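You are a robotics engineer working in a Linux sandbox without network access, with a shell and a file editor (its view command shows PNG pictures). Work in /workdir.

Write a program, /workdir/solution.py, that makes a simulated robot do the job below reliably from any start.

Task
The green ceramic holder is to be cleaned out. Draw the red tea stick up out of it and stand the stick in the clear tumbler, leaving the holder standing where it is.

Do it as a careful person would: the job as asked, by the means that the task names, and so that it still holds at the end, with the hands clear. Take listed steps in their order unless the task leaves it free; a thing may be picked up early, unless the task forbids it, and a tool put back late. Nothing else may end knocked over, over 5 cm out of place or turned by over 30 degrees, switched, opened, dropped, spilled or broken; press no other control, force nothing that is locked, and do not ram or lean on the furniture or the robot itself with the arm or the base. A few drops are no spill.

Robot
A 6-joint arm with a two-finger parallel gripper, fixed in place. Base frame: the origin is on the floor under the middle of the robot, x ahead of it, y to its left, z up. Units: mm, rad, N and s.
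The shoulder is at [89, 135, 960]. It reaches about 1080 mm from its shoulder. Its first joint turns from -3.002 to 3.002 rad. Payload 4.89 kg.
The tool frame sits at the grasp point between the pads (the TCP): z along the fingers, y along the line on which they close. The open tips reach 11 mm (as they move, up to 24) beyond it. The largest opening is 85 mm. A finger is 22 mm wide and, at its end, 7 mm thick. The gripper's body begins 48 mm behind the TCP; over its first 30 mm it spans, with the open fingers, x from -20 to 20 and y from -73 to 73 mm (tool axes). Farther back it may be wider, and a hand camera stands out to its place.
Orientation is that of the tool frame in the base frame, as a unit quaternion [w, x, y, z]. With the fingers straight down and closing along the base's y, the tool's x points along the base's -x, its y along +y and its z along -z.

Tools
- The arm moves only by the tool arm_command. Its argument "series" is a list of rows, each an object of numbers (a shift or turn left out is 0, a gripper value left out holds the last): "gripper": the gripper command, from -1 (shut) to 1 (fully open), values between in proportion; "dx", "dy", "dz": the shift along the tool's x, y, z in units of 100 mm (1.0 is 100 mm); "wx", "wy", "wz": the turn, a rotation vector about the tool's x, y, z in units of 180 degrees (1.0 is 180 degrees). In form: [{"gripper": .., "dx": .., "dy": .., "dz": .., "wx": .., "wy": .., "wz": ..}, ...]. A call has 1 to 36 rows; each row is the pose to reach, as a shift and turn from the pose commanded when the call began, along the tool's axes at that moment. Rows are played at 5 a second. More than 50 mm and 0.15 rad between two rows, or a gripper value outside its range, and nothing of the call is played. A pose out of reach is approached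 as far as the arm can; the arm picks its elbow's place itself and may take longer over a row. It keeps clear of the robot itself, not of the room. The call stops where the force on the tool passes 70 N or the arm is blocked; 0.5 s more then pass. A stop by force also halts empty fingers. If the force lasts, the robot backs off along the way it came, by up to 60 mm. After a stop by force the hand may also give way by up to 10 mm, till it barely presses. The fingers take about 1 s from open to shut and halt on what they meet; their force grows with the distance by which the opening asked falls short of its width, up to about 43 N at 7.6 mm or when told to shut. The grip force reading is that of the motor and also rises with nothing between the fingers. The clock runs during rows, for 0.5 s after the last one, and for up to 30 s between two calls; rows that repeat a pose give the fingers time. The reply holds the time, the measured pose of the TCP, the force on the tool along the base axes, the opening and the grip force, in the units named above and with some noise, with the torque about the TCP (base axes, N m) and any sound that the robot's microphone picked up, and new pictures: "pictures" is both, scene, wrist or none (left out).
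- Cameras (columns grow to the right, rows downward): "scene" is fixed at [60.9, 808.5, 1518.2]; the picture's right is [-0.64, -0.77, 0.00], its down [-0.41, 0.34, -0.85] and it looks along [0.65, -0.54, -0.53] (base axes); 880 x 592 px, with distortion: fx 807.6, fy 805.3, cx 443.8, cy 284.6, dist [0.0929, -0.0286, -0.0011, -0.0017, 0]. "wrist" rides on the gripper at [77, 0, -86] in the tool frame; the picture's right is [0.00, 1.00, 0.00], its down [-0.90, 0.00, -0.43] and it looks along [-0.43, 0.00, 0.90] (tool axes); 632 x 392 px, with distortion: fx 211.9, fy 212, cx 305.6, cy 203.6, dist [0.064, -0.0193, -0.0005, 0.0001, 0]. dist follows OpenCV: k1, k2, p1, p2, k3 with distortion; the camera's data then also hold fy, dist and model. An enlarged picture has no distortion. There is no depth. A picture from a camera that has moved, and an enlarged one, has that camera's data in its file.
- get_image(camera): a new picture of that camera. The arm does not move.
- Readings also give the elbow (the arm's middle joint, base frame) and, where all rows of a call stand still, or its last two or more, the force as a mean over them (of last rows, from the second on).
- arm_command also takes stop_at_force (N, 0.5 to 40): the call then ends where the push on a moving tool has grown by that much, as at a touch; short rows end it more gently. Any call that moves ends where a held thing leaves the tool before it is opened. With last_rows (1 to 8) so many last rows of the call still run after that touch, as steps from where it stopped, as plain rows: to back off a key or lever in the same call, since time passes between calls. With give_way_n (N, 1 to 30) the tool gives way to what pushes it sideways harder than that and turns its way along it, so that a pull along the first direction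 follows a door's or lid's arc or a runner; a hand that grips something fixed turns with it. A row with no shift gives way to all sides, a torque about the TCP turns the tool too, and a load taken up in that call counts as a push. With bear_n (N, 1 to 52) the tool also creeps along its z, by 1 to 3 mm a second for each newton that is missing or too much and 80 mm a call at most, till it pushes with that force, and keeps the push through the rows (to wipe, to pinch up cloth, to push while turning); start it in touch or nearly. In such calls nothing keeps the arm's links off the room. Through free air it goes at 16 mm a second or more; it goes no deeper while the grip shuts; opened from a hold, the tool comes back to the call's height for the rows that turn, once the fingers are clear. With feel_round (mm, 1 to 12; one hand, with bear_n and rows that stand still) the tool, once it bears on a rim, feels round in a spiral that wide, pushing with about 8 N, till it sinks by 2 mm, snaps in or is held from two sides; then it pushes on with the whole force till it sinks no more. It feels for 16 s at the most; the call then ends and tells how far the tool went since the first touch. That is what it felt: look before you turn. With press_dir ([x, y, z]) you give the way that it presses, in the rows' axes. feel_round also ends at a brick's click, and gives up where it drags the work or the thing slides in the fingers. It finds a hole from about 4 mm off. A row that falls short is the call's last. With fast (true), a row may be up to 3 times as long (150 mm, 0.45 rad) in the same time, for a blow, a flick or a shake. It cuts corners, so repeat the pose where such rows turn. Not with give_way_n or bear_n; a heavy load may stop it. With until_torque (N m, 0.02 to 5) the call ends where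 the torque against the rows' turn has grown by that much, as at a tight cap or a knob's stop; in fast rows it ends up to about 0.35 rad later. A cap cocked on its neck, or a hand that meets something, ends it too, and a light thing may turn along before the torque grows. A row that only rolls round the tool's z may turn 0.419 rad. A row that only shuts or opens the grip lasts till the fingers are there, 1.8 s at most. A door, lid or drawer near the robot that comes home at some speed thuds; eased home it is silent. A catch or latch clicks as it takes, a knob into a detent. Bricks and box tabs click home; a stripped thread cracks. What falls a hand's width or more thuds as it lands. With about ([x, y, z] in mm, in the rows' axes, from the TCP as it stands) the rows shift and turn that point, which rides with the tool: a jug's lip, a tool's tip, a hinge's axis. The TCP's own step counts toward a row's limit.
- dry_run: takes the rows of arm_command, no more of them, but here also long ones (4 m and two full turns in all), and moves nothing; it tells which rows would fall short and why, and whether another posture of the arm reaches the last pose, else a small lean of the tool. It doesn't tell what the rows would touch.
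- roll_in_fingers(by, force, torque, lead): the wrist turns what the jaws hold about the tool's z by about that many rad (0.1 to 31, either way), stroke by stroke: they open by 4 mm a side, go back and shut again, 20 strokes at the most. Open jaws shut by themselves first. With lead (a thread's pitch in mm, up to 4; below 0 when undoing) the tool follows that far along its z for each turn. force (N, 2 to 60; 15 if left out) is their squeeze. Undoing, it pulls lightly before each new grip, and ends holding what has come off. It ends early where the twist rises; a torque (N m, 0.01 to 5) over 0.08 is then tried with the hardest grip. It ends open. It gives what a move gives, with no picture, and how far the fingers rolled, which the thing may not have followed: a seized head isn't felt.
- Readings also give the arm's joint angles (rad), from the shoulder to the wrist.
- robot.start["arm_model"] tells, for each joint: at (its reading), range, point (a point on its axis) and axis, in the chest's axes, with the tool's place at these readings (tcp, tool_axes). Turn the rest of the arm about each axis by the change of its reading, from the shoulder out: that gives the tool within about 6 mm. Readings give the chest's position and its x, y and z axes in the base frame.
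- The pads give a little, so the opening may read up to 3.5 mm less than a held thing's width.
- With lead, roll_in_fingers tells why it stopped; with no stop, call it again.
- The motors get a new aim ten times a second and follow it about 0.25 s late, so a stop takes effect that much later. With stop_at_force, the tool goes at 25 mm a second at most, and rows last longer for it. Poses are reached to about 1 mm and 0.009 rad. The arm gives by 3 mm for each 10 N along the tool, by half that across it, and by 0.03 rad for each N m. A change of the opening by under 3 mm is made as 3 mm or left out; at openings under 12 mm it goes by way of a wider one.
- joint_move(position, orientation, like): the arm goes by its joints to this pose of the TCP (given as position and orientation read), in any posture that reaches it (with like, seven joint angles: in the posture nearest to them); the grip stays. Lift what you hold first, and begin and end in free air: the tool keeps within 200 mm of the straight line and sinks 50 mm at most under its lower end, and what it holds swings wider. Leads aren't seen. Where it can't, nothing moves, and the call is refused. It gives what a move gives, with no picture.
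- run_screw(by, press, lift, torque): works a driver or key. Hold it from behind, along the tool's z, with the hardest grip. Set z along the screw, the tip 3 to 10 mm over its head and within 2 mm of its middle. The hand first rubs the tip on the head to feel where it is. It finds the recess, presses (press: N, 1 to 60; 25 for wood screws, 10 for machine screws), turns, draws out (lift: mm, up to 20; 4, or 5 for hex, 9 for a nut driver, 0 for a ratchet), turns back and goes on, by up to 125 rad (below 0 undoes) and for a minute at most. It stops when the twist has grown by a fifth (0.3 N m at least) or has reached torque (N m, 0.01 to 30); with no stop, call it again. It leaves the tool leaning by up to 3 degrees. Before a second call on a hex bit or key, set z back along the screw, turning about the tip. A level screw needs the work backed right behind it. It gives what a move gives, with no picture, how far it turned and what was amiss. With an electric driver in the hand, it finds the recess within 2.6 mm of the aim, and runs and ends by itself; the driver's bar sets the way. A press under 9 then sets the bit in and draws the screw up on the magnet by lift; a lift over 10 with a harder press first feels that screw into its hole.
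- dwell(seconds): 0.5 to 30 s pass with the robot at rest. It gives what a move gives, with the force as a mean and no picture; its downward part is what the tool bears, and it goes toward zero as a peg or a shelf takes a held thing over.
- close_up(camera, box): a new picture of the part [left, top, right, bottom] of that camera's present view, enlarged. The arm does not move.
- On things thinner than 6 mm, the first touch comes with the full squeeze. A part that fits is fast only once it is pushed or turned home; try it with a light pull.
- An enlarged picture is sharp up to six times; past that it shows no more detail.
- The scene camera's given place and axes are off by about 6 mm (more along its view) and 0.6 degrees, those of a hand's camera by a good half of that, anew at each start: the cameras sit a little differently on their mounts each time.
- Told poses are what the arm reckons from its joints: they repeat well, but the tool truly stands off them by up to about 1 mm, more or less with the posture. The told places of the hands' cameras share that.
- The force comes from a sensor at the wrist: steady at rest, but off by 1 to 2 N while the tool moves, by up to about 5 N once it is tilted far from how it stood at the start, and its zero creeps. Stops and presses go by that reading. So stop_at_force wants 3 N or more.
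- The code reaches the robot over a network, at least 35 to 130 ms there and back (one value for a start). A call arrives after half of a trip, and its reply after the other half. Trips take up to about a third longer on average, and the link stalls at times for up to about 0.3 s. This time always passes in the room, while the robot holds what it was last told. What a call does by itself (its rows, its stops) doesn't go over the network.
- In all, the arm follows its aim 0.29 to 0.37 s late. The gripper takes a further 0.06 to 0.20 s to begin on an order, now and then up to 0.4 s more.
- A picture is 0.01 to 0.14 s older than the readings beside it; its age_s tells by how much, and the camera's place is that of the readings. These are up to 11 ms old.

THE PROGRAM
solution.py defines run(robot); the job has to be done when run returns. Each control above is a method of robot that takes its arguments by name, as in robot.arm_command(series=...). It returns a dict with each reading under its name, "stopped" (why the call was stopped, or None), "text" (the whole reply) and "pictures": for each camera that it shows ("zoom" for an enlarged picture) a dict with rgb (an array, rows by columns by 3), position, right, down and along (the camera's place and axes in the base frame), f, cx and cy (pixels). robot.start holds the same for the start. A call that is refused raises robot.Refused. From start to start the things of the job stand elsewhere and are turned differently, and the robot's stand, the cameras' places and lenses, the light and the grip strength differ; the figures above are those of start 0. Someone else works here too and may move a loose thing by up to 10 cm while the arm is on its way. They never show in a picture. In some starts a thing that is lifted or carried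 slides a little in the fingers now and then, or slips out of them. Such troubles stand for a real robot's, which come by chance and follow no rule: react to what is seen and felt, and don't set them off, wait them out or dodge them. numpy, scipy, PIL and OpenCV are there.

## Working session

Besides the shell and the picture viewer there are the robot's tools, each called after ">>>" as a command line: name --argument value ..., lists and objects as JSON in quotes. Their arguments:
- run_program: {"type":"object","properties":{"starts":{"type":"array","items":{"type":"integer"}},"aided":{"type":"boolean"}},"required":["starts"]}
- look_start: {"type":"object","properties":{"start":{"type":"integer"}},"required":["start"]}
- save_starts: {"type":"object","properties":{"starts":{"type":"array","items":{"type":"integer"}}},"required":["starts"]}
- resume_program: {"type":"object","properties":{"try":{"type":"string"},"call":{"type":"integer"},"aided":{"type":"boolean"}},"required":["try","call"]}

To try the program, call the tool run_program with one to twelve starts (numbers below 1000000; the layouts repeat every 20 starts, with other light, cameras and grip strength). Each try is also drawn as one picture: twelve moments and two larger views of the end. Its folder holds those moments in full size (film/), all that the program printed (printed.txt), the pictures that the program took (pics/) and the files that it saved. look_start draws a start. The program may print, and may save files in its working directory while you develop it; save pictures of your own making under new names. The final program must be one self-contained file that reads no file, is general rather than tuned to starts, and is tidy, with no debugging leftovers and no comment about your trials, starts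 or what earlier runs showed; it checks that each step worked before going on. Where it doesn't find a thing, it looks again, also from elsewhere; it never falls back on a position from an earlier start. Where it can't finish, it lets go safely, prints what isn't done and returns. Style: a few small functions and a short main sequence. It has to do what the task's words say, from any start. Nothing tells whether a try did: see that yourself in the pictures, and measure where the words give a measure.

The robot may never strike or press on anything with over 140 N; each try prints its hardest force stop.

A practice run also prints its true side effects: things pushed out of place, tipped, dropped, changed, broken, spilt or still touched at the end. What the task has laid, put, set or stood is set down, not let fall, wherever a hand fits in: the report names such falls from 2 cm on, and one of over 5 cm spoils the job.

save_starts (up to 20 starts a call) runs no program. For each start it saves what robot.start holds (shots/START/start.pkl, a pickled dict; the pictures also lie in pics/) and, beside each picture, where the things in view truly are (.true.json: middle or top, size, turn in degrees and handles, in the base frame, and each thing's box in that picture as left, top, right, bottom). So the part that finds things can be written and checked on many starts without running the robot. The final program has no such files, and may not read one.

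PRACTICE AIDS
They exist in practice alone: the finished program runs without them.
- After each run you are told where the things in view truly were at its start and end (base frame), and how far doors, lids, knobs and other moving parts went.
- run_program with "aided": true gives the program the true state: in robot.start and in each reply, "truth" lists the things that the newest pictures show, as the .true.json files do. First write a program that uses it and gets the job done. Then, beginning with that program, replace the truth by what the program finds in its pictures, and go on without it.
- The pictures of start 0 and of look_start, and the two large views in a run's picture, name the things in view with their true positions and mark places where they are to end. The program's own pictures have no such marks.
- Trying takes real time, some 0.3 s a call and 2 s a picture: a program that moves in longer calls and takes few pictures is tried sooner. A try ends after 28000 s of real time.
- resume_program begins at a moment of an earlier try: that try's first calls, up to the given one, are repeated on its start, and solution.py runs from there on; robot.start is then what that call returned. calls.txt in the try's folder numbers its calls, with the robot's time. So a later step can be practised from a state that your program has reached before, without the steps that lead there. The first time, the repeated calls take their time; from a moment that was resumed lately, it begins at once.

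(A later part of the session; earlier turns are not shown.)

>>> run_program --starts '[9,22,24]' --aided true

```text
start 9: the program ran to its end; ended at 52 s after 48 calls; force stops 0; side effects: none; picture: runs/007_start9/film.png
truly, at the start (base frame, mm): tea stick middle [157.0, 442.0, 946.0], turned 157.0 degrees; tumbler middle [608.0, 667.0, 924.0], turned 8.0 degrees; tea stick holder middle [170.0, 437.0, 915.0], turned 157.0 degrees
truly, at the end (base frame, mm): tea stick middle [607.0, 665.0, 954.0], turned 82.0 degrees; tumbler middle [608.0, 667.0, 924.0], turned 8.0 degrees; tea stick holder middle [170.0, 437.0, 915.0], turned 157.0 degrees
The stick stands in the tumbler.

start 22: the program ran to its end; ended at 57 s after 47 calls; force stops 0; side effects: none; picture: runs/007_start22/film.png
truly, at the start (base frame, mm): tea stick middle [630.0, 191.0, 946.0], turned -16.0 degrees; tumbler middle [1117.0, -28.0, 924.0], turned 78.0 degrees; tea stick holder middle [617.0, 195.0, 915.0], turned -16.0 degrees
truly, at the end (base frame, mm): tea stick middle [1123.0, -22.0, 954.0], turned -48.0 degrees; tumbler middle [1117.0, -28.0, 924.0], turned 78.0 degrees; tea stick holder middle [617.0, 195.0, 915.0], turned -16.0 degrees; mug middle [739.0, 350.0, 928.0], turned -155.0 degrees; mug middle [647.0, 442.0, 928.0], turned -120.0 degrees
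truly, parts that move: kettle switch turns from 0 (shut) to 14 (open) degrees: 0 at the start, 0 to 0 on the way, 0 at the end; spray bottle trigger turns from 0 (shut) to 20 (open) degrees: -0 at the start, -0 to -0 on the way, -0 at the end
The stick stands in the tumbler.

start 24: the program ran to its end; ended at 50 s after 46 calls; force stops 0; side effects: none; picture: runs/007_start24/film.png
truly, at the start (base frame, mm): tea stick middle [274.0, 433.0, 946.0], turned -20.0 degrees; tumbler middle [689.0, 507.0, 924.0], turned 175.0 degrees; tea stick holder middle [261.0, 438.0, 915.0], turned -20.0 degrees; mug middle [95.0, 670.0, 928.0], turned -75.0 degrees; kettle lid middle [-164.0, 731.0, 1095.0], turned to -0.0 degrees (shut 0.0, open 82.0); mug middle [225.0, 670.0, 928.0], turned -110.0 degrees; kettle switch middle [-112.0, 633.0, 918.0], turned to 0.0 degrees (shut 0.0, open 14.0); kettle middle [-136.0, 730.0, 994.0], turned 0.0 degrees
truly, at the end (base frame, mm): tea stick middle [691.0, 507.0, 954.0], turned -72.0 degrees; tumbler middle [689.0, 507.0, 924.0], turned 175.0 degrees; tea stick holder middle [261.0, 438.0, 915.0], turned -20.0 degrees; mug middle [225.0, 670.0, 928.0], turned -110.0 degrees
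truly, parts that move: kettle lid turns from 0 (shut) to 82 (open) degrees: -0 at the start, -0 to -0 on the way, -0 at the end; kettle switch turns from 0 (shut) to 14 (open) degrees: 0 at the start, 0 to 0 on the way, 0 at the end
The stick stands in the tumbler.
```

```bash
cd /workdir; wc -l dev/core.py dev/tail.py; cat dev/core.py
```

```text
  608 dev/core.py
   31 dev/tail.py
  639 total
"""Draw the red tea stick out of the green holder and stand it in the clear tumbler.

The hand comes in aslant, with its camera on top: that way it reaches farther and sees past
its fingers. Lengths are in mm; a pose is (place of the TCP, matrix of the tool's axes).
"""
from collections import namedtuple
from itertools import product
from types import SimpleNamespace

import cv2
import numpy as np
from scipy.optimize import least_squares
from scipy.spatial.transform import Rotation

UP = np.array([0.0, 0.0, 1.0])
DESK = 880.0
TRAVEL_HEIGHT = DESK + 220
STICK_LENGTH, STICK_RADIUS, RED_LENGTH = 125.0, 6.0, 55.0
TO_FOOT = STICK_LENGTH - RED_LENGTH / 2
CAMERA = np.array([77.0, 0.0, -86.0])
ATTEMPTS = 7

# A stick's place is the middle of its red part, and its axis points from there to its foot.
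Stick = namedtuple("Stick", "place axis")
# A vessel's place is the middle of its rim.
Vessel = namedtuple("Vessel", "place radius floor")
HOLDER = Vessel((DESK + 70) * UP, 31.5, DESK + 4)
TUMBLER = Vessel((DESK + 88) * UP, 34.5, DESK + 12)

# Spheres (x, y, z, radius) in the tool frame round the finger tips and round the rest of the hand.
TIPS = np.array([[x, y, z, 7] for x, y, z in product((-6, 6), (-20, -11, 11, 20), (17, 0))], float)
HAND = np.array([[0, -42, -45, 26], [0, 42, -45, 26], [0, 0, -100, 48], [0, 0, -170, 48],
                 [0, 0, -242, 55], [-40, 0, -100, 34], [77, 0, -92, 30]], float)


class Setback(Exception):
    """A step did not work."""


# ---------------------------------------------------------------- geometry

def unit(v):
    return v / np.linalg.norm(v, axis=-1, keepdims=True)


def at_height(point, z):
    return np.array([point[0], point[1], z])


def apart(a, b):
    """Distance as seen from above."""
    return np.linalg.norm((a - b)[..., :2], axis=-1)


def circle(count):
    angles = np.arange(count) * 2 * np.pi / count
    return np.column_stack([np.cos(angles), np.sin(angles)])


def across(v):
    """Two unit vectors square to v and to each other."""
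    return np.linalg.svd(v[None])[2][1:]


def turn_between(axes, other):
    return Rotation.from_matrix(axes.T @ other).as_rotvec()


def hand_axes(heading, pitch, axis=-UP):
    """Tool axes with the fingers pitched (degrees) from axis towards heading, camera behind axis."""
    side = unit(heading - (heading @ axis) * axis)
    cos, sin = np.cos(np.radians(pitch)), np.sin(np.radians(pitch))
    x, z = cos * side - sin * axis, cos * axis + sin * side
    return np.column_stack([x, np.cross(z, x), z])


def foot(stick):
    return stick.place + TO_FOOT * stick.axis


def lies(stick):
    return abs(stick.axis[2]) < 0.4


def settle(stick, holder):
    """Correct the height of a stick that rests on the holder's floor or on the desk."""
    floor = holder.floor if holder and stands_in(stick, holder) else DESK
    error = foot(stick)[2] - floor - STICK_RADIUS * np.linalg.norm(stick.axis[:2])
    return stick._replace(place=stick.place - error * UP) if abs(error) < 15 else stick


def stands_in(stick, vessel):
    low = foot(stick)
    return (stick.axis[2] < -0.6 and abs(low[2] - vessel.floor) < 25
            and apart(low, vessel.place) < vessel.radius)


# ---------------------------------------------------------------- pictures

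def lens(pic):
    axes = np.array([pic["right"], pic["down"], pic["along"]])
    matrix = np.array([[pic["f"], 0, pic["cx"]], [0, pic.get("fy", pic["f"]), pic["cy"]], [0, 0, 1]])
    return axes, matrix, np.array(pic.get("dist", np.zeros(5)), float)


def project(pic, points):
    """Pixels of base-frame points; -1 for points far outside the view."""
    axes, matrix, (k1, k2, p1, p2, _) = lens(pic)
    x, y, z = np.moveaxis((points - pic["position"]) @ axes.T, -1, 0)
    x, y = x / np.maximum(z, 1), y / np.maximum(z, 1)
    r2 = x * x + y * y
    gain = 1 + k1 * r2 + k2 * r2 * r2
    bent = np.stack([x * gain + 2 * p1 * x * y + p2 * (r2 + 2 * x * x),
                     y * gain + 2 * p2 * x * y + p1 * (r2 + 2 * y * y)], -1)
    return np.where((r2 < 3.5)[..., None], bent * matrix.diagonal()[:2] + matrix[:2, 2], -1)


def rays(pic, pixels):
    axes, matrix, dist = lens(pic)
    flat = cv2.undistortPoints(np.array(pixels, float).reshape(-1, 1, 2), matrix, dist)[:, 0]
    return unit(np.column_stack([flat, np.ones(len(flat))]) @ axes)


def on_level(pic, ray, z):
    return pic["position"] + ray * (z - pic["position"][2]) / min(ray[2], -0.2)


def sample(pic, image, points):
    """Values of an image at a 2-D array of base-frame points; NaN outside the view."""
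    pixels = project(pic, points).astype(np.float32)
    return cv2.remap(np.ascontiguousarray(image), pixels, None, cv2.INTER_LINEAR, borderValue=(np.nan,) * 4)


def log_colours(pic, blur=0.7):
    return np.log(cv2.GaussianBlur(pic["rgb"].astype(np.float32), (0, 0), blur) + 6)


def redness(pic):
    """Above 0 for red, below for green, whatever the light and colour cast; orange counts little."""
    red, green, blue = np.moveaxis(log_colours(pic, 1.0), -1, 0)
    warm, yellow = red - green, green - blue
    return warm - np.median(warm) - 0.6 * np.maximum(yellow - np.median(yellow) - 0.1, 0)


def red_patches(pic, bridge=1):
    """The red patches, largest first, each as the rays through the corners of its outline."""
    mask = cv2.morphologyEx(np.uint8(redness(pic) > 0.26), cv2.MORPH_OPEN, np.ones((3, 3), np.uint8))
    mask = cv2.morphologyEx(mask, cv2.MORPH_CLOSE, np.ones((bridge, bridge), np.uint8))
    outlines = cv2.findContours(mask, cv2.RETR_EXTERNAL, cv2.CHAIN_APPROX_NONE)[0]
    outlines = sorted(outlines, key=cv2.contourArea, reverse=True)
    return [rays(pic, cv2.convexHull(o)) for o in outlines
            if cv2.contourArea(o) > max(20, 0.7 * cv2.contourArea(cv2.convexHull(o)))]


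def sight_line(patch):
    """The ray through the middle of a patch."""
    mean = unit(patch.mean(0))
    flat = patch @ across(mean).T
    return unit(mean + (flat.min(0) + flat.max(0)) / 2 @ across(mean))


def stick_distance(patch):
    """How far off a patch is if it is as wide as the stick."""
    return 2 * STICK_RADIUS / np.ptp(patch @ (circle(48) @ across(sight_line(patch))).T, axis=0).min()


def fit_stick(pic, patch):
    """The stick whose red part has this outline, and the mean misfit in mm."""
    ways, distance = circle(24) @ across(sight_line(patch)), stick_distance(patch)
    extent = (patch @ ways.T).max(0)

    def errors(v):
        place, axis = distance * v[:3], unit(v[3:])
        hoop = STICK_RADIUS * circle(24) @ across(axis)
        model = unit(place + np.vstack([hoop + end * RED_LENGTH / 2 * axis for end in (-1, 1)]))
        return np.append(distance * (extent - (model @ ways.T).max(0)), np.linalg.norm(v[3:]) - 1)

    guesses = [-UP] + [unit(at_height(way, -0.5)) for way in circle(5)]
    fits = [least_squares(errors, np.r_[sight_line(patch), axis], loss="soft_l1", f_scale=0.3, max_nfev=40)
            for axis in guesses]
    best = min(fits, key=lambda fit: fit.cost)
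    return Stick(pic["position"] + distance * best.x[:3], unit(best.x[3:])), np.abs(best.fun).mean()


def point_to_foot(pic, stick):
    """Turn the axis to the foot: the lower end or, if the stick lies, the one with the steel part."""
    def steel(axis):
        side = unit(np.cross(axis, stick.place - pic["position"]))
        run = stick.place + np.linspace(RED_LENGTH / 2 + 4, TO_FOOT - 4, 40)[:, None] * axis
        strip = sample(pic, log_colours(pic), run + np.array([-12, -4, 0, 4, 12])[:, None, None] * side)
        contrast = np.abs(strip[1:4, None] - strip[[0, 4]]).sum(-1).min(1).max(0)
        return np.median(np.nan_to_num(contrast))

    if abs(stick.axis[2]) > np.cos(np.radians(4.5)):
        return stick._replace(axis=-UP)
    axis = unit(at_height(stick.axis, 0)) if abs(stick.axis[2]) < 0.1 else stick.axis
    return stick._replace(axis=max((axis, -axis), key=steel if lies(stick) else lambda way: -way[2]))


def match_ring(pic, image, vessel, span, rate):
    """The best (score, vessel) within span of the vessel's place; rate(inside, on, outside) <= 1."""
    pad = int(vessel.radius) + 8
    steps = np.arange(-span - pad, span + pad + 1)
    grid = vessel.place + np.stack(np.broadcast_arrays(steps[:, None], steps, 0), -1)
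    top_view = cv2.erode(sample(pic, image, grid), cv2.getStructuringElement(cv2.MORPH_CROSS, (3, 3)))
    score = 0
    for way in circle(48):
        corners = pad + np.round((vessel.radius + np.array([[-4], [0], [4.5]])) * way).astype(int)
        rings = [top_view[i:i + 2 * span + 1, j:j + 2 * span + 1] for i, j in corners]
        score = score + np.nan_to_num(np.clip(rate(*rings), -0.3, 1)) / 48
    i, j = np.unravel_index(cv2.GaussianBlur(score, (0, 0), 1).argmax(), score.shape)
    return score[i, j], vessel._replace(place=grid[i + pad, j + pad])


def match_tumbler(pic, near, span):
    """Its rim is a thin dark line with the same background on both sides."""
    def dark_line(inside, on, outside):
        return (np.minimum(inside, outside) - on - 0.3 * np.abs(inside - outside)) / 0.12
    guess = TUMBLER._replace(place=at_height(near, TUMBLER.place[2]))
    return match_ring(pic, log_colours(pic)[..., 0], guess, span, dark_line)


def match_holder(pic, near, span):
    """Its rim is green, and greener than what lies outside it."""
    def green_edge(inside, on, outside):
        return np.minimum(-on, outside - on) / 0.15
    guess = HOLDER._replace(place=at_height(near, HOLDER.place[2]))
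    return match_ring(pic, redness(pic), guess, span, green_edge)


# ---------------------------------------------------------------- the arm

class Arm:
    """The robot with its latest readings, its kinematics and what it holds (in the tool frame)."""

    def __init__(self, robot):
        self.robot, self.held, self.left_at = robot, None, None
        self.read(robot.start)
        model, chest = robot.start["arm_model"], np.array(robot.start["chest axes"])
        origin = np.array(robot.start["chest position"])
        self.home, self.limits = np.array(model["at"]), np.array(model["range"]).T
        self.pivots, self.spindles = model["point"] @ chest + origin, model["axis"] @ chest
        self.home_pose = model["tcp"] @ chest + origin, (model["tool_axes"] @ chest).T
        self.base = self.pivots[0]

    def read(self, reply):
        w, x, y, z = reply["orientation"]
        self.place, self.axes = np.array(reply["position"]), Rotation.from_quat([x, y, z, w]).as_matrix()
        self.joints, self.opening = np.array(reply["joint angles"]), reply["opening"]

    def forward(self, joints):
        """The tool's pose and each joint's pivot and axis at these angles."""
        turns = Rotation.from_rotvec(self.spindles * (joints - self.home)[:, None]).as_matrix()
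        axes, shift, pivots, spindles = np.eye(3), np.zeros(3), [], []
        for pivot, spindle, turn in zip(self.pivots, self.spindles, turns):
            pivots.append(axes @ pivot + shift)
            spindles.append(axes @ spindle)
            axes, shift = axes @ turn, shift + axes @ (pivot - turn @ pivot)
        return axes @ self.home_pose[0] + shift, axes @ self.home_pose[1], np.array(pivots), np.array(spindles)

    def inverse(self, place, axes, joints):
        """Angles near the given ones for a pose, off the limits and not folded up tight; or None."""
        low, high = self.limits + np.outer([1, -1], [0.1, 0.1, 0, 0.03, 0.1, 0.1, 0.04])
        high[3] -= 0.25
        for _ in range(60):
            now, now_axes, pivots, spindles = self.forward(joints)
            error = np.r_[place - now, 300 * now_axes @ turn_between(now_axes, axes)]
            if np.linalg.norm(error) < 0.5:
                return joints
            slope = np.hstack([np.cross(spindles, now - pivots), 300 * spindles])
            step = np.linalg.solve(slope @ slope.T + 25 * np.eye(7), slope @ error)
            joints = np.clip(joints + step * min(1, 0.4 / np.abs(step).max()), low, high)
        return None

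    def part_with_stick(self):
        self.held, self.left_at = None, Stick(at_height(self.place, DESK + 70), -UP)

    def command(self, rows, **options):
        """Play rows and tell whether they were stopped; a lost stick is a setback."""
        reply = self.robot.arm_command(series=rows, **options)
        self.read(reply)
        if self.held and (self.opening < STICK_RADIUS or "left" in (reply["stopped"] or "")):
            self.part_with_stick()
            raise Setback("the stick slipped out of the fingers")
        return reply["stopped"] is not None

    def rows(self, poses):
        steps = [np.r_[(place - self.place) @ self.axes / 100, turn_between(self.axes, axes) / np.pi]
                 for place, axes in poses]
        return [dict(zip(("dx", "dy", "dz", "wx", "wy", "wz"), step.tolist())) for step in steps]

    def can_follow(self, poses):
        return not self.robot.dry_run(series=self.rows(poses)).get("would fall short", "").startswith("row")

    def follow(self, poses, touch=None):
        """Go through the poses. With touch (N), end at a touch and tell whether there was one."""
        for first in range(0, len(poses), 30):
            if self.command(self.rows(poses[first:first + 30]), **({"stop_at_force": touch} if touch else {})):
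                if touch:
                    return True
                raise Setback("the arm was stopped on its way")
        if np.linalg.norm(poses[-1][0] - self.place) > 12:
            raise Setback("the arm fell short of its aim")
        return False

    def line(self, place, axes=None, step=25.0, touch=None):
        """Go straight to a pose by rows of this length."""
        turn = np.zeros(3) if axes is None else turn_between(self.axes, axes)
        count = 1 + int(max(np.linalg.norm(place - self.place) / step, np.linalg.norm(turn) / 0.08))
        return self.follow([(self.place + part * (place - self.place),
                             self.axes @ Rotation.from_rotvec(part * turn).as_matrix())
                            for part in np.arange(1, count + 1) / count], touch)

    def rise(self):
        if self.place[2] < TRAVEL_HEIGHT - 10:
            self.line(at_height(self.place, TRAVEL_HEIGHT))

    def route(self, joints, count):
        """Poses on the way by the joints to these angles, kept from sagging."""
        poses = [self.forward(q)[:2] for q in np.linspace(self.joints, joints, count + 1)]
        lowest = np.linspace(poses[0][0][2], poses[-1][0][2], count + 1)
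        return [(at_height(place, max(place[2], z)), axes) for (place, axes), z in zip(poses, lowest)]

    def travel(self, joints):
        coarse = self.route(joints, 10)
        stride = max(max(np.linalg.norm(b[0] - a[0]) / 40, np.linalg.norm(turn_between(a[1], b[1])) / 0.09)
                     for a, b in zip(coarse, coarse[1:]))
        self.follow(self.route(joints, 1 + int(10 * stride))[1:])

    def grip(self, opening, stages=1):
        widths = np.linspace(self.opening, opening, stages + 1)[1:]
        self.command([{"gripper": float(np.clip(width / 42.5 - 1, -1, 1))} for width in widths])

    def picture(self, camera):
        return self.robot.get_image(camera=camera)["pictures"][camera]

    def enlarge(self, camera, pic, points):
        """An enlarged picture of the part of this view that holds the points."""
        pixels, size = project(pic, points), np.array(pic["rgb"].shape[1::-1])
        half = np.clip(0.65 * np.ptp(pixels, axis=0) + 6, size / 12, size / 2)
        middle = np.clip((pixels.min(0) + pixels.max(0)) / 2, half, size - half)
        box = np.r_[middle - half, middle + half].astype(int).tolist()
        return self.robot.close_up(camera=camera, box=box)["pictures"]["zoom"]


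# ---------------------------------------------------------------- choosing poses

def headings(arm, place):
    """Level directions to come from: outward first, more from the side close to the robot."""
    x, y, _ = place - arm.base
    best = np.interp(np.hypot(x, y), [450, 650], [45, 12])
    angles = np.arctan2(y, x) + np.radians(best + np.array([0, 15, 30, -35, -55, 55, -80, 80]))
    return [np.array([np.cos(angle), np.sin(angle), 0]) for angle in angles]


def clearance(arm, joints, vessels):
    """The least gap of hand and wrist to the vessels' walls and, but for the tips, to the desk."""
    place, axes, pivots, spindles = arm.forward(joints)
    spheres = np.vstack([TIPS, HAND])
    centres = np.vstack([place + spheres[:, :3] @ axes.T, pivots[4:6], pivots[5] + 30 * spindles[5]])
    radii = np.r_[spheres[:, 3], 62, 52, 55]
    gaps = [(centres[:, 2] - DESK - radii)[len(TIPS):].min()]
    for vessel in filter(None, vessels):
        above = np.maximum(centres[:, 2] - vessel.place[2], 0)
        gaps.append((np.hypot(apart(centres, vessel.place) - vessel.radius, above) - radii).min())
    return min(gaps)


def postures(arm, axes, places, vessels):
    """Joint angles at the first place from which the hand gets to the others, clear of the vessels."""
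    x, y, _ = places[0] - arm.base
    for roll in (2.6, -2.6, 0.0):
        chain = [np.array([np.arctan2(y, x) - 0.3, 0.5, 0, 1.5, 2.4, 1.4, roll])]
        for place in places:
            joints = arm.inverse(place, axes, chain[-1])
            if joints is None or clearance(arm, joints, vessels) < 3:
                break
            chain.append(joints)
        else:
            if np.abs(np.diff(chain[1:], axis=0)).max(initial=0) < 1.2:
                yield chain[1]


def approach(arm, options, vessels=()):
    """Travel to the start of the first option (axes, places) that works, and return it; or None."""
    arm.rise()
    for axes, places in options:
        for joints in postures(arm, axes, places, vessels):
            if arm.can_follow(arm.route(joints, 16)[1:] + [(place, axes) for place in places]):
                arm.travel(joints)
                return axes, places
    return None


def view_options(arm, target, height):
    """Poses from which the hand's camera sees the target just ahead of the fingers."""
    for heading, pitch in product(headings(arm, target), (45, 58, 32)):
        axes = hand_axes(heading, pitch)
        offset, ray = axes @ CAMERA, axes @ unit(np.array([-0.28, 0, 1]))
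        eye = target + ray * (height + offset[2] - target[2]) / ray[2]
        yield axes, [eye - offset]


def grip_options(arm, stick, tumbler):
    """Grips on the red part (above, waiting, gripping, lifted), just flat enough to reach the tumbler."""
    pitch = np.interp(apart(tumbler.place, arm.base), [870, 960, 1060], [35, 50, 62])
    if lies(stick):
        choices = product((24, 14, 34), (62, 70, 78), [-UP])
    else:
        choices = product((24, 17, 11), (pitch, pitch + 10, pitch - 10), headings(arm, stick.place))
    for depth, angle, heading in choices:
        axes = hand_axes(heading, angle, stick.axis)
        grip = stick.place + (depth - RED_LENGTH / 2) * stick.axis + 20 * lies(stick) * UP
        wait = grip - 85 * hand_axes(heading, 65, stick.axis)[:, 2]
        yield axes, [at_height(wait, TRAVEL_HEIGHT), wait, grip, at_height(grip, TRAVEL_HEIGHT)]


def stand_options(arm, vessel):
    """Poses (above, standing) that put the held stick in a vessel: upright, else leaning a little."""
    upright = np.degrees(np.arctan2(-arm.held.axis[0], arm.held.axis[2]))
    for lean, heading in product((0, 5, -5, 10, -10, 16, -16), headings(arm, vessel.place)):
        axes = hand_axes(heading, min(upright, 66) + lean)
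        low = axes @ foot(arm.held)
        stand = at_height(vessel.place - low + 38 * axes @ arm.held.axis, vessel.floor - low[2])
        yield axes, [at_height(stand, max(TRAVEL_HEIGHT, vessel.place[2] + 28 - low[2])), stand]


# ---------------------------------------------------------------- finding things

def spot_stick(arm, camera):
    pic = arm.picture(camera)
    for patch in red_patches(pic)[:6]:
        to_desk = np.linalg.norm(on_level(pic, sight_line(patch), DESK + 60) - pic["position"])
        if not 0.5 < stick_distance(patch) / to_desk < 1.8:
            continue
        zoom = arm.enlarge(camera, pic, pic["position"] + 100 * patch)
        for outline in red_patches(zoom, bridge=15)[:1]:
            stick, misfit = fit_stick(zoom, outline)
            if misfit < 0.5 and -40 < stick.place[2] - DESK < 150:
                return point_to_foot(pic, stick)
    return None


def spot_tumbler(arm, camera):
    pic = arm.picture(camera)
    middle = on_level(pic, pic["along"], TUMBLER.place[2])
    _, tumbler = match_tumbler(pic, middle, int(min(np.linalg.norm(middle - pic["position"]), 750)))
    zoom = arm.enlarge(camera, pic, tumbler.place + 45 * circle(8) @ across(UP))
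    score, tumbler = match_tumbler(zoom, tumbler.place, 10)
    return tumbler if score > 0.55 else None


def spot_holder(arm, camera, near):
    score, holder = match_holder(arm.picture(camera), near, 60)
    return holder if score > 0.4 else None


def look_at(arm, target, height=TRAVEL_HEIGHT):
    return approach(arm, view_options(arm, target, height)) is not None


def search(arm, spot, last, name):
    """Find a thing with the hand's camera: where it was last, where any camera shows it, all round."""
    views = [(arm.base + at_height(reach * way, DESK - arm.base[2]), TRAVEL_HEIGHT + 100)
             for way, reach in product(circle(12)[[1, 2, 0, 3, 11]], (600, 850))]
    last = last or spot(arm, "scene")
    if last:
        nearer = last.place - 110 * headings(arm, last.place)[0]
        views = [(last.place, TRAVEL_HEIGHT), (nearer, TRAVEL_HEIGHT + 50)] + views
    for target, height in views:
        for _ in range(3):
            if not look_at(arm, target, height):
                break
            found = spot(arm, "wrist")
            if found and apart(found.place, target) < 60:
                return found
            found = found or spot(arm, "scene")
            if not found:
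                break
            target, height = found.place, TRAVEL_HEIGHT
    raise Setback(f"the {name} is nowhere to be seen")


def take_stock(arm, things):
    """Bring the places of stick, holder and tumbler up to date."""
    arm.rise()
    arm.grip(40)
    things.tumbler = things.tumbler or spot_tumbler(arm, "scene")
    things.stick = search(arm, spot_stick, arm.left_at or things.stick, "stick")
    arm.left_at = None
    things.holder = spot_holder(arm, "wrist", things.stick.place) or things.holder
    things.tumbler = spot_tumbler(arm, "wrist") or things.tumbler or search(arm, spot_tumbler, None, "tumbler")


# ---------------------------------------------------------------- the steps

def close_in(arm, things):
    """Bring the open fingers round the stick's red part; returns the stick as last seen."""
    planned = settle(things.stick, things.holder)
    option = approach(arm, grip_options(arm, planned, things.tumbler), (things.holder, things.tumbler))
    if not option:
        raise Setback("no grip on the stick is in reach and clear")
    axes, (_, wait, grip, _) = option
    arm.line(wait, axes)
    stick = spot_stick(arm, "wrist")
    if not stick or apart(stick.place, planned.place) > 15 or stick.axis @ planned.axis < 0.995:
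        raise Setback("the stick is not where it was")
    stick = settle(stick, things.holder)
    grip = grip + stick.place - planned.place
    if arm.line(grip + 14 * lies(stick) * UP, axes, step=5, touch=6):
        arm.line(wait)
        raise Setback("the hand met something on its way to the stick")
    if lies(stick):
        arm.line(arm.place - 28 * UP, step=1.2, touch=4)
        arm.line(arm.place + 3 * UP)
    return stick


def draw_out(arm, things):
    """Grip the stick and draw it up, clear of the holder."""
    stick = close_in(arm, things)
    arm.grip(0)
    if abs(arm.opening - 2 * STICK_RADIUS) > 3.5:
        arm.grip(30)
        raise Setback("the fingers missed the stick")
    between_pads = arm.axes * [1, 0, 1]
    arm.held = Stick((stick.place - arm.place) @ between_pads, unit(stick.axis @ between_pads))
    if arm.line(arm.place + 75 * (UP if lies(stick) else -stick.axis), step=5, touch=8):
        let_go(arm)
        raise Setback("the stick is caught")
    arm.rise()


def hold_over(arm, vessel, other):
    """Carry the stick over a vessel; returns the pose in which it will stand there."""
    option = approach(arm, stand_options(arm, vessel), (vessel, other))
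    if not option:
        raise Setback("the vessel is out of reach")
    axes, (above, stand) = option
    arm.line(above, axes)
    return stand, axes


def set_down(arm, stand, axes):
    """Lower the stick until its foot is felt on the vessel's floor, then let go."""
    arm.line(stand + 15 * UP, axes, step=5, touch=6)
    touched = arm.line(stand - 8 * UP, axes, step=1.2, touch=4)
    if not touched or arm.place[2] > stand[2] + 40:
        raise Setback("the stick did not come down on the vessel's floor")
    let_go(arm)


def let_go(arm):
    """Open a little, slowly, and lift the hand off the stick."""
    arm.part_with_stick()
    arm.grip(30, stages=4)
    arm.line(arm.place + 50 * UP, step=10)


def stand_in_tumbler(arm, things):
    tumbler = things.tumbler = search(arm, spot_tumbler, things.tumbler, "tumbler")
    stand, axes = hold_over(arm, tumbler, things.holder)
    things.tumbler = spot_tumbler(arm, "wrist") or tumbler
    if apart(things.tumbler.place, tumbler.place) > 12:
        raise Setback("the tumbler is not where it was")
    set_down(arm, stand, axes)


def holder_stayed(arm, holder):
    seen = look_at(arm, holder.place) and spot_holder(arm, "wrist", holder.place)
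    return bool(seen) and apart(seen.place, holder.place) < 25


def give_up(arm, things):
    """Stand a stick that is still held back in the holder and clear the hand."""
    if arm.held and things.holder:
        look_at(arm, things.holder.place)
        holder = spot_holder(arm, "wrist", things.holder.place) or things.holder
        set_down(arm, *hold_over(arm, holder, things.tumbler))
    arm.rise()


def move_stick(arm, things):
    """Work until the stick is seen standing in the tumbler, and tell whether it is."""
    for _ in range(ATTEMPTS):
        try:
            if not arm.held:
                take_stock(arm, things)
                if stands_in(things.stick, things.tumbler):
                    return True
                draw_out(arm, things)
            stand_in_tumbler(arm, things)
        except (Setback, arm.robot.Refused) as setback:
            print(f"Setback: {setback}.")
    return False


def run(robot):
    arm, things = Arm(robot), SimpleNamespace(stick=None, holder=None, tumbler=None)
    done = move_stick(arm, things)
    print("The stick stands in the tumbler." if done else "Not done: the stick was not seen standing in the tumbler.")
    try:
        if not done:
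            give_up(arm, things)
        elif not (things.holder and holder_stayed(arm, things.holder)):
            print("Not confirmed: the holder was not seen standing where it was.")
    except (Setback, robot.Refused) as setback:
        print(f"Could not finish off: {setback}.")
```

```bash
cd /workdir; cat dev/tail.py; ls runs; cat runs/007_start9/log.txt | cut -c1-260 | head -120
```

```text
# ---- practice only: logging
import pickle as _pk
_log = open('log.txt', 'w')
np.set_printoptions(precision=2, suppress=True, linewidth=200, legacy='1.25')
def _say(*a): _log.write(' '.join(map(str, a)) + '\n'); _log.flush()
_print = print
def print(*a): _print(*a); _say('PRINT', *a)
def _wrap(name, fmt=lambda r: r):
    f = globals()[name]
    def g(*a, **k):
        r = f(*a, **k); _say('  ', name, fmt(r)); return r
    globals()[name] = g
_wrap('fit_stick', lambda r: (r[0].place, r[0].axis, round(r[1], 2)))
_wrap('point_to_foot', lambda r: r.axis)
_wrap('match_tumbler', lambda r: (round(r[0], 2), r[1].place)); _wrap('match_holder', lambda r: (round(r[0], 2), r[1].place))
_wrap('approach', lambda r: r and (r[0][:, 2], r[1][-1]))
class _Spy:
    def __init__(s, robot): s.r = robot; s.start = robot.start; s.Refused = robot.Refused; s.pics = []; s.n = 0
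    def __getattr__(s, name):
        def call(**k):
            r = getattr(s.r, name)(**k); s.n += 1
            if 'position' in r:
                _say(s.n, name[:3], len(k.get('series', [])), k.get('stop_at_force', ''), *[r.get(x) for x in ('time', 'position', 'contact_force', 'opening')], str(r['stopped'] or '')[:110],
                     *[(t['name'][:5], t['centre'], t['tilt']) for t in r.get('truth', []) if t['name'] == 'tea stick'])
            else: _say(s.n, name, r['text'][:150] if name == 'dry_run' else k)
            return r
        return call
_run = run
def run(robot): _run(_Spy(robot))
002_start0
003_start0
004_start1
004_start11
004_start13
004_start16
004_start2
004_start3
004_start4
004_start5
004_start6
004_start7
004_start8
004_start9
005_start10
005_start12
005_start15
005_start22
005_start33
005_start9
006_start9
007_start22
007_start24
007_start9
1 arm 1  1.6 [438.0, 202.6, 1239.9] [-0.1, 0.0, 0.0] 40.0  ('tea s', [157.0, 442.0, 946.0], 0)
2 get_image {'camera': 'scene'}
   match_tumbler (0.97, array([611.53, 657.79, 968.  ]))
3 close_up {'camera': 'scene', 'box': [116, 409, 263, 513]}
   match_tumbler (0.97, array([611.53, 657.79, 968.  ]))
4 get_image {'camera': 'scene'}
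5 close_up {'camera': 'scene', 'box': [559, 345, 705, 444]}
   fit_stick (array([152.69, 438.88, 993.59]), array([ 0., -0., -1.]), 0.04)
   point_to_foot [-0. -0. -1.]
6 dry_run every row is in reach
7 arm 15  6.9 [217.1, 340.2, 1099.7] [0.4, 1.7, 3.2] 40.0  ('tea s', [157.0, 442.0, 946.0], 0)
   approach (array([-0.39,  0.59, -0.71]), array([ 217.29,  339.75, 1100.  ]))
8 get_image {'camera': 'wrist'}
9 close_up {'camera': 'wrist', 'box': [257, 137, 363, 203]}
   fit_stick (array([159.17, 437.8 , 987.73]), array([-0.01,  0.  , -1.  ]), 0.04)
   point_to_foot [-0. -0. -1.]
10 get_image {'camera': 'wrist'}
   match_holder (0.82, array([171.17, 432.8 , 950.  ]))
11 get_image {'camera': 'wrist'}
   match_tumbler (0.13, array([-54.62, 230.12, 968.  ]))
12 close_up {'camera': 'wrist', 'box': [0, 171, 123, 281]}
   match_tumbler (0.21, array([-54.62, 230.12, 968.  ]))
13 dry_run would fall short: row 20 (row 20: the arm would meet the robot's body; short by 36.0 mm and 0.0 rad; no clear posture reaches the last pose from here;
14 dry_run would fall short: row 20 (row 20: the arm would meet the robot's body; short by 36.0 mm and 0.0 rad; no clear posture reaches the last pose from here;
15 dry_run every row is in reach
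16 arm 4  9.4 [216.3, 384.9, 1100.2] [-0.4, 1.0, 2.9] 40.0  ('tea s', [157.0, 442.0, 946.0], 0)
   approach (array([-0.42,  0.39, -0.82]), array([ 159.17,  437.8 , 1100.  ]))
17 arm 4  11.0 [215.5, 385.7, 1021.1] [-0.3, 0.8, 2.2] 40.0  ('tea s', [157.0, 442.0, 946.0], 0)
18 get_image {'camera': 'wrist'}
19 close_up {'camera': 'wrist', 'box': [257, 110, 363, 181]}
   fit_stick (array([158.5 , 440.2 , 987.22]), array([-0.01,  0.  , -1.  ]), 0.04)
   point_to_foot [-0. -0. -1.]
20 arm 18 6 15.6 [159.2, 440.2, 984.3] [-0.7, 0.8, 2.0] 40.0  ('tea s', [157.0, 442.0, 946.0], 0)
21 arm 1  17.4 [159.2, 440.2, 984.3] [-0.4, 0.7, 2.0] 12.4  ('tea s', [157.0, 442.0, 946.0], 0)
22 arm 16 8 21.4 [158.9, 439.8, 1059.4] [-1.0, 0.7, 2.1] 12.4  ('tea s', [157.0, 442.0, 1022.0], 0)
23 arm 2  22.6 [158.9, 439.7, 1099.6] [-1.1, 0.4, 2.1] 12.4  ('tea s', [157.0, 442.0, 1062.0], 0)
24 dry_run every row is in reach
25 arm 16  26.6 [548.5, 539.5, 1102.5] [0.7, 0.5, 2.1] 12.4  ('tea s', [554.0, 548.0, 1066.0], 10)
   approach (array([ 0.33,  0.62, -0.71]), array([ 549.3 ,  540.57, 1100.  ]))
26 get_image {'camera': 'wrist'}
   match_tumbler (1.0, array([606.34, 663.76, 968.  ]))
27 close_up {'camera': 'wrist', 'box': [248, 122, 353, 209]}
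   match_tumbler (1.0, array([606.34, 662.76, 968.  ]))
28 dry_run every row is in reach
29 arm 4  28.6 [606.6, 661.9, 1098.7] [0.7, 0.5, 0.8] 12.4  ('tea s', [608.0, 664.0, 1061.0], 0)
   approach (array([ 0.26,  0.51, -0.82]), array([606.1, 662.3, 992.3]))
30 arm 1  29.6 [606.2, 662.4, 1100.3] [0.9, 0.4, 1.2] 12.4  ('tea s', [608.0, 665.0, 1063.0], 0)
31 get_image {'camera': 'wrist'}
   match_tumbler (0.24, array([605.62, 664.03, 968.  ]))
32 close_up {'camera': 'wrist', 'box': [250, 193, 360, 306]}
   match_tumbler (0.22, array([605.62, 664.03, 968.  ]))
33 arm 19 6 34.6 [606.1, 662.8, 1007.5] [0.8, 0.9, 1.4] 12.4  ('tea s', [608.0, 666.0, 970.0], 0)
34 arm 20 4 38.7 [605.5, 662.5, 992.2] [1.3, 0.9, 2.6] 12.4 stopped in row 17: the force on the tool changed by as much as was asked; the commanded pose now lies on the r ('tea s', [607.0, 665.0, 954.0], 0)
35 arm 4  40.7 [605.5, 662.5, 992.1] [1.0, 0.6, 1.9] 30.4  ('tea s', [607.0, 665.0, 954.0], 0)
36 arm 5  42.5 [605.6, 662.6, 1041.9] [0.6, 0.0, 1.0] 30.4  ('tea s', [607.0, 665.0, 954.0], 0)
37 arm 3  43.8 [605.9, 662.7, 1100.3] [1.1, 0.9, 1.4] 30.4  ('tea s', [607.0, 665.0, 954.0], 0)
38 arm 1  45.2 [605.9, 662.7, 1100.4] [0.9, 1.1, 1.1] 40.4  ('tea s', [607.0, 665.0, 954.0], 0)
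39 dry_run every row is in reach
40 arm 5  47.1 [539.0, 536.0, 1099.1] [0.6, 1.2, 2.2] 40.4  ('tea s', [607.0, 665.0, 954.0], 0)
   approach (array([ 0.33,  0.63, -0.71]), array([ 539.64,  535.74, 1100.  ]))
41 get_image {'camera': 'wrist'}
42 close_up {'camera': 'wrist', 'box': [254, 114, 359, 179]}
   fit_stick (array([604.59, 659.83, 993.33]), array([ 0., -0., -1.]), 0.04)
   point_to_foot [-0. -0. -1.]
43 get_image {'camera': 'wrist'}
   match_holder (-0.01, array([588.59, 647.83, 950.  ]))
44 get_image {'camera': 'wrist'}
   match_tumbler (0.9, array([606.42, 663.59, 968.  ]))
45 close_up {'camera': 'wrist', 'box': [255, 115, 360, 201]}
   match_tumbler (0.92, array([606.42, 662.59, 968.  ]))
PRINT The stick stands in the tumbler.
46 dry_run every row is in reach
47 arm 15  51.7 [244.3, 310.3, 1100.4] [0.7, 1.3, 2.9] 40.4  ('tea s', [607.0, 665.0, 954.0], 0)
   approach (array([-0.36,  0.61, -0.71]), array([ 243.91,  309.87, 1100.  ]))
48 get_image {'camera': 'wrist'}
   match_holder (0.89, array([170.17, 432.8 , 950.  ]))
```

>>> run_program --starts '[100,101,102,103,104,105,106,107,108,109,110,111]' --aided false

```text
start 100: the program ran to its end; ended at 50 s after 46 calls; force stops 0; side effects: none; picture: runs/008_start100/film.png
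truly, at the start (base frame, mm): tea stick middle [627.0, 413.0, 946.0], turned 158.0 degrees; tumbler middle [684.0, 618.0, 924.0], turned -62.0 degrees; tea stick holder middle [640.0, 408.0, 915.0], turned 158.0 degrees
truly, at the end (base frame, mm): tea stick middle [685.0, 622.0, 954.0], turned 167.0 degrees; tumbler middle [684.0, 618.0, 924.0], turned -62.0 degrees; tea stick holder middle [640.0, 408.0, 915.0], turned 158.0 degrees
truly, parts that move: top drawer slides from 0 (shut) to 370 (open) mm: 0 at the start, 0 to 0 on the way, 0 at the end
The stick stands in the tumbler.

start 101: the program ran to its end; ended at 48 s after 46 calls; force stops 0; side effects: none; picture: runs/008_start101/film.png
truly, at the start (base frame, mm): tea stick middle [482.0, 710.0, 946.0], turned -68.0 degrees; tumbler middle [848.0, 616.0, 924.0], turned -24.0 degrees; tea stick holder middle [477.0, 723.0, 915.0], turned -68.0 degrees
truly, at the end (base frame, mm): tea stick middle [847.0, 619.0, 954.0], turned -89.0 degrees; tumbler middle [848.0, 616.0, 924.0], turned -24.0 degrees; tea stick holder middle [477.0, 723.0, 915.0], turned -68.0 degrees; mug middle [325.0, 720.0, 928.0], turned -110.0 degrees; mug middle [195.0, 720.0, 928.0], turned -75.0 degrees; teaspoon middle [260.0, 803.0, 891.0], turned 0.0 degrees; coaster middle [485.0, 860.0, 883.0], turned -75.0 degrees; tea tray middle [260.0, 815.0, 889.0], turned -90.0 degrees; teaspoon middle [260.0, 835.0, 891.0], turned 0.0 degrees; sponge middle [610.0, 860.0, 895.0]; sugar dish middle [325.0, 915.0, 906.0], turned -90.0 degrees; night light middle [740.0, 767.0, 901.0], turned 96.0 degrees; spray bottle trigger middle [590.0, 993.0, 1105.0], turned to -0.0 degrees (shut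 0.0, open 20.0)
truly, parts that move: spray bottle trigger turns from 0 (shut) to 20 (open) degrees: -0 at the start, -0 to -0 on the way, -0 at the end
The stick stands in the tumbler.

start 102: the program ran to its end; ended at 55 s after 46 calls; force stops 0; side effects: none; picture: runs/008_start102/film.png
truly, at the start (base frame, mm): tea stick middle [630.0, 191.0, 946.0], turned -16.0 degrees; tumbler middle [1117.0, -28.0, 924.0], turned 78.0 degrees; tea stick holder middle [617.0, 195.0, 915.0], turned -16.0 degrees; kettle lid middle [506.0, 668.0, 1095.0], turned to -0.0 degrees (shut 0.0, open 82.0); kettle switch middle [474.0, 563.0, 918.0], turned to 0.0 degrees (shut 0.0, open 14.0)
truly, at the end (base frame, mm): tea stick middle [1124.0, -32.0, 954.0], turned -40.0 degrees; tumbler middle [1117.0, -28.0, 924.0], turned 78.0 degrees; tea stick holder middle [617.0, 195.0, 915.0], turned -16.0 degrees; mug middle [739.0, 350.0, 928.0], turned -155.0 degrees; mug middle [647.0, 442.0, 928.0], turned -120.0 degrees
truly, parts that move: kettle lid turns from 0 (shut) to 82 (open) degrees: -0 at the start, -0 to -0 on the way, -0 at the end; kettle switch turns from 0 (shut) to 14 (open) degrees: 0 at the start, 0 to 0 on the way, 0 at the end
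The stick stands in the tumbler.

start 103: the program ran to its end; ended at 49 s after 46 calls; force stops 0; side effects: none; picture: runs/008_start103/film.png
truly, at the start (base frame, mm): tea stick middle [673.0, 493.0, 946.0], turned 5.0 degrees; tumbler middle [541.0, 441.0, 924.0], turned -44.0 degrees; tea stick holder middle [659.0, 492.0, 915.0], turned 5.0 degrees
truly, at the end (base frame, mm): tea stick middle [542.0, 444.0, 954.0], turned 10.0 degrees; tumbler middle [541.0, 441.0, 924.0], turned -44.0 degrees; tea stick holder middle [659.0, 492.0, 915.0], turned 5.0 degrees; top drawer middle [566.0, 594.0, 702.0], slid to 0.0 (shut 0.0, open 370.0)
truly, parts that move: top drawer slides from 0 (shut) to 370 (open) mm: 0 at the start, 0 to 0 on the way, 0 at the end
The stick stands in the tumbler.

start 104: the program ran to its end; ended at 48 s after 52 calls; force stops 0; side effects: none; picture: runs/008_start104/film.png
truly, at the start (base frame, mm): tea stick middle [274.0, 433.0, 946.0], turned -20.0 degrees; tumbler middle [689.0, 507.0, 924.0], turned 175.0 degrees; tea stick holder middle [261.0, 438.0, 915.0], turned -20.0 degrees; kettle lid middle [-165.0, 731.0, 1095.0], turned to -0.0 degrees (shut 0.0, open 82.0); kettle switch middle [-113.0, 633.0, 918.0], turned to 0.0 degrees (shut 0.0, open 14.0); mug middle [95.0, 670.0, 928.0], turned -75.0 degrees
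truly, at the end (base frame, mm): tea stick middle [686.0, 507.0, 954.0], turned -72.0 degrees; tumbler middle [689.0, 507.0, 924.0], turned 175.0 degrees; tea stick holder middle [261.0, 438.0, 915.0], turned -20.0 degrees; mug middle [225.0, 670.0, 928.0], turned -110.0 degrees
truly, parts that move: kettle lid turns from 0 (shut) to 82 (open) degrees: -0 at the start, -0 to -0 on the way, -0 at the end; kettle switch turns from 0 (shut) to 14 (open) degrees: 0 at the start, 0 to 0 on the way, 0 at the end; top drawer slides from 0 (shut) to 370 (open) mm: 0 at the start, 0 to 0 on the way, 0 at the end
The stick stands in the tumbler.

start 105: the program ran to its end; ended at 45 s after 46 calls; force stops 0; side effects: none; picture: runs/008_start105/film.png
truly, at the start (base frame, mm): tea stick middle [476.0, 424.0, 946.0], turned -152.0 degrees; tumbler middle [690.0, 444.0, 924.0], turned 161.0 degrees; tea stick holder middle [488.0, 430.0, 915.0], turned -152.0 degrees
truly, at the end (base frame, mm): tea stick middle [693.0, 443.0, 954.0], turned -172.0 degrees; tumbler middle [690.0, 444.0, 924.0], turned 161.0 degrees; tea stick holder middle [488.0, 430.0, 915.0], turned -152.0 degrees
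truly, parts that move: top drawer slides from 0 (shut) to 370 (open) mm: 0 at the start, 0 to 0 on the way, 0 at the end
The stick stands in the tumbler.

start 106: the program ran to its end; ended at 48 s after 46 calls; force stops 0; side effects: none; picture: runs/008_start106/film.png
truly, at the start (base frame, mm): tea stick middle [333.0, 529.0, 946.0], turned 24.0 degrees; tumbler middle [514.0, 380.0, 924.0], turned -36.0 degrees; tea stick holder middle [320.0, 523.0, 915.0], turned 24.0 degrees; kettle lid middle [-114.0, 781.0, 1095.0], turned to -0.0 degrees (shut 0.0, open 82.0); kettle switch middle [-62.0, 683.0, 918.0], turned to 0.0 degrees (shut 0.0, open 14.0); kettle middle [-86.0, 780.0, 994.0], turned 0.0 degrees; mug middle [145.0, 720.0, 928.0], turned -75.0 degrees
truly, at the end (base frame, mm): tea stick middle [517.0, 381.0, 954.0], turned 1.0 degrees; tumbler middle [514.0, 380.0, 924.0], turned -36.0 degrees; tea stick holder middle [320.0, 523.0, 915.0], turned 24.0 degrees; mug middle [275.0, 720.0, 928.0], turned -110.0 degrees; mug middle [145.0, 720.0, 928.0], turned -75.0 degrees
truly, parts that move: kettle lid turns from 0 (shut) to 82 (open) degrees: -0 at the start, -0 to -0 on the way, -0 at the end; kettle switch turns from 0 (shut) to 14 (open) degrees: 0 at the start, 0 to 0 on the way, 0 at the end; top drawer slides from 0 (shut) to 370 (open) mm: 0 at the start, 0 to 0 on the way, 0 at the end
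The stick stands in the tumbler.

start 107: the program ran to its end; ended at 48 s after 46 calls; force stops 0; side effects: none; picture: runs/008_start107/film.png
truly, at the start (base frame, mm): tea stick middle [552.0, 634.0, 946.0], turned -169.0 degrees; tumbler middle [727.0, 376.0, 924.0], turned 69.0 degrees; tea stick holder middle [566.0, 637.0, 915.0], turned -169.0 degrees
truly, at the end (base frame, mm): tea stick middle [727.0, 376.0, 954.0], turned 169.0 degrees; tumbler middle [727.0, 376.0, 924.0], turned 69.0 degrees; tea stick holder middle [566.0, 637.0, 915.0], turned -169.0 degrees; mug middle [275.0, 720.0, 928.0], turned -110.0 degrees; night light middle [690.0, 767.0, 901.0], turned 96.0 degrees; top drawer middle [566.0, 544.0, 702.0], slid to 0.0 (shut 0.0, open 370.0); sponge middle [560.0, 860.0, 895.0]; coaster middle [435.0, 860.0, 883.0], turned -75.0 degrees
truly, parts that move: top drawer slides from 0 (shut) to 370 (open) mm: 0 at the start, 0 to 0 on the way, 0 at the end; spray bottle trigger turns from 0 (shut) to 20 (open) degrees: -0 at the start, -0 to -0 on the way, -0 at the end
The stick stands in the tumbler.

start 108: the program ran to its end; ended at 49 s after 46 calls; force stops 0; side effects: none; picture: runs/008_start108/film.png
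truly, at the start (base frame, mm): tea stick middle [536.0, 519.0, 946.0], turned 126.0 degrees; tumbler middle [650.0, 682.0, 924.0], turned 0.0 degrees; tea stick holder middle [544.0, 508.0, 915.0], turned 126.0 degrees
truly, at the end (base frame, mm): tea stick middle [650.0, 684.0, 954.0], turned 128.0 degrees; tumbler middle [650.0, 682.0, 924.0], turned 0.0 degrees; tea stick holder middle [544.0, 508.0, 915.0], turned 126.0 degrees; mug middle [325.0, 720.0, 928.0], turned -110.0 degrees
truly, parts that move: top drawer slides from 0 (shut) to 370 (open) mm: 0 at the start, 0 to 0 on the way, 0 at the end
The stick stands in the tumbler.

start 109: the program ran to its end; ended at 52 s after 48 calls; force stops 0; side effects: none; picture: runs/008_start109/film.png
truly, at the start (base frame, mm): tea stick middle [157.0, 442.0, 946.0], turned 157.0 degrees; tumbler middle [608.0, 667.0, 924.0], turned 8.0 degrees; tea stick holder middle [170.0, 437.0, 915.0], turned 157.0 degrees
truly, at the end (base frame, mm): tea stick middle [608.0, 669.0, 954.0], turned 83.0 degrees; tumbler middle [608.0, 667.0, 924.0], turned 8.0 degrees; tea stick holder middle [170.0, 437.0, 915.0], turned 157.0 degrees
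The stick stands in the tumbler.

start 110: the program ran to its end; ended at 51 s after 46 calls; force stops 0; side effects: none; picture: runs/008_start110/film.png
truly, at the start (base frame, mm): tea stick middle [589.0, 414.0, 946.0], turned -119.0 degrees; tumbler middle [702.0, 645.0, 924.0], turned -21.0 degrees; tea stick holder middle [596.0, 426.0, 915.0], turned -119.0 degrees
truly, at the end (base frame, mm): tea stick middle [704.0, 643.0, 954.0], turned -112.0 degrees; tumbler middle [702.0, 645.0, 924.0], turned -21.0 degrees; tea stick holder middle [596.0, 426.0, 915.0], turned -119.0 degrees
truly, parts that move: top drawer slides from 0 (shut) to 370 (open) mm: 0 at the start, 0 to 0 on the way, 0 at the end; spray bottle trigger turns from 0 (shut) to 20 (open) degrees: -0 at the start, -0 to -0 on the way, -0 at the end
The stick stands in the tumbler.

start 111: the program ran to its end; ended at 49 s after 46 calls; force stops 0; side effects: none; picture: runs/008_start111/film.png
truly, at the start (base frame, mm): tea stick middle [596.0, 436.0, 946.0], turned -5.0 degrees; tumbler middle [688.0, 440.0, 924.0], turned -89.0 degrees; tea stick holder middle [582.0, 437.0, 915.0], turned -5.0 degrees
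truly, at the end (base frame, mm): tea stick middle [687.0, 443.0, 954.0], turned -8.0 degrees; tumbler middle [688.0, 440.0, 924.0], turned -89.0 degrees; tea stick holder middle [582.0, 437.0, 915.0], turned -5.0 degrees
truly, parts that move: top drawer slides from 0 (shut) to 370 (open) mm: 0 at the start, 0 to 0 on the way, 0 at the end
The stick stands in the tumbler.
```

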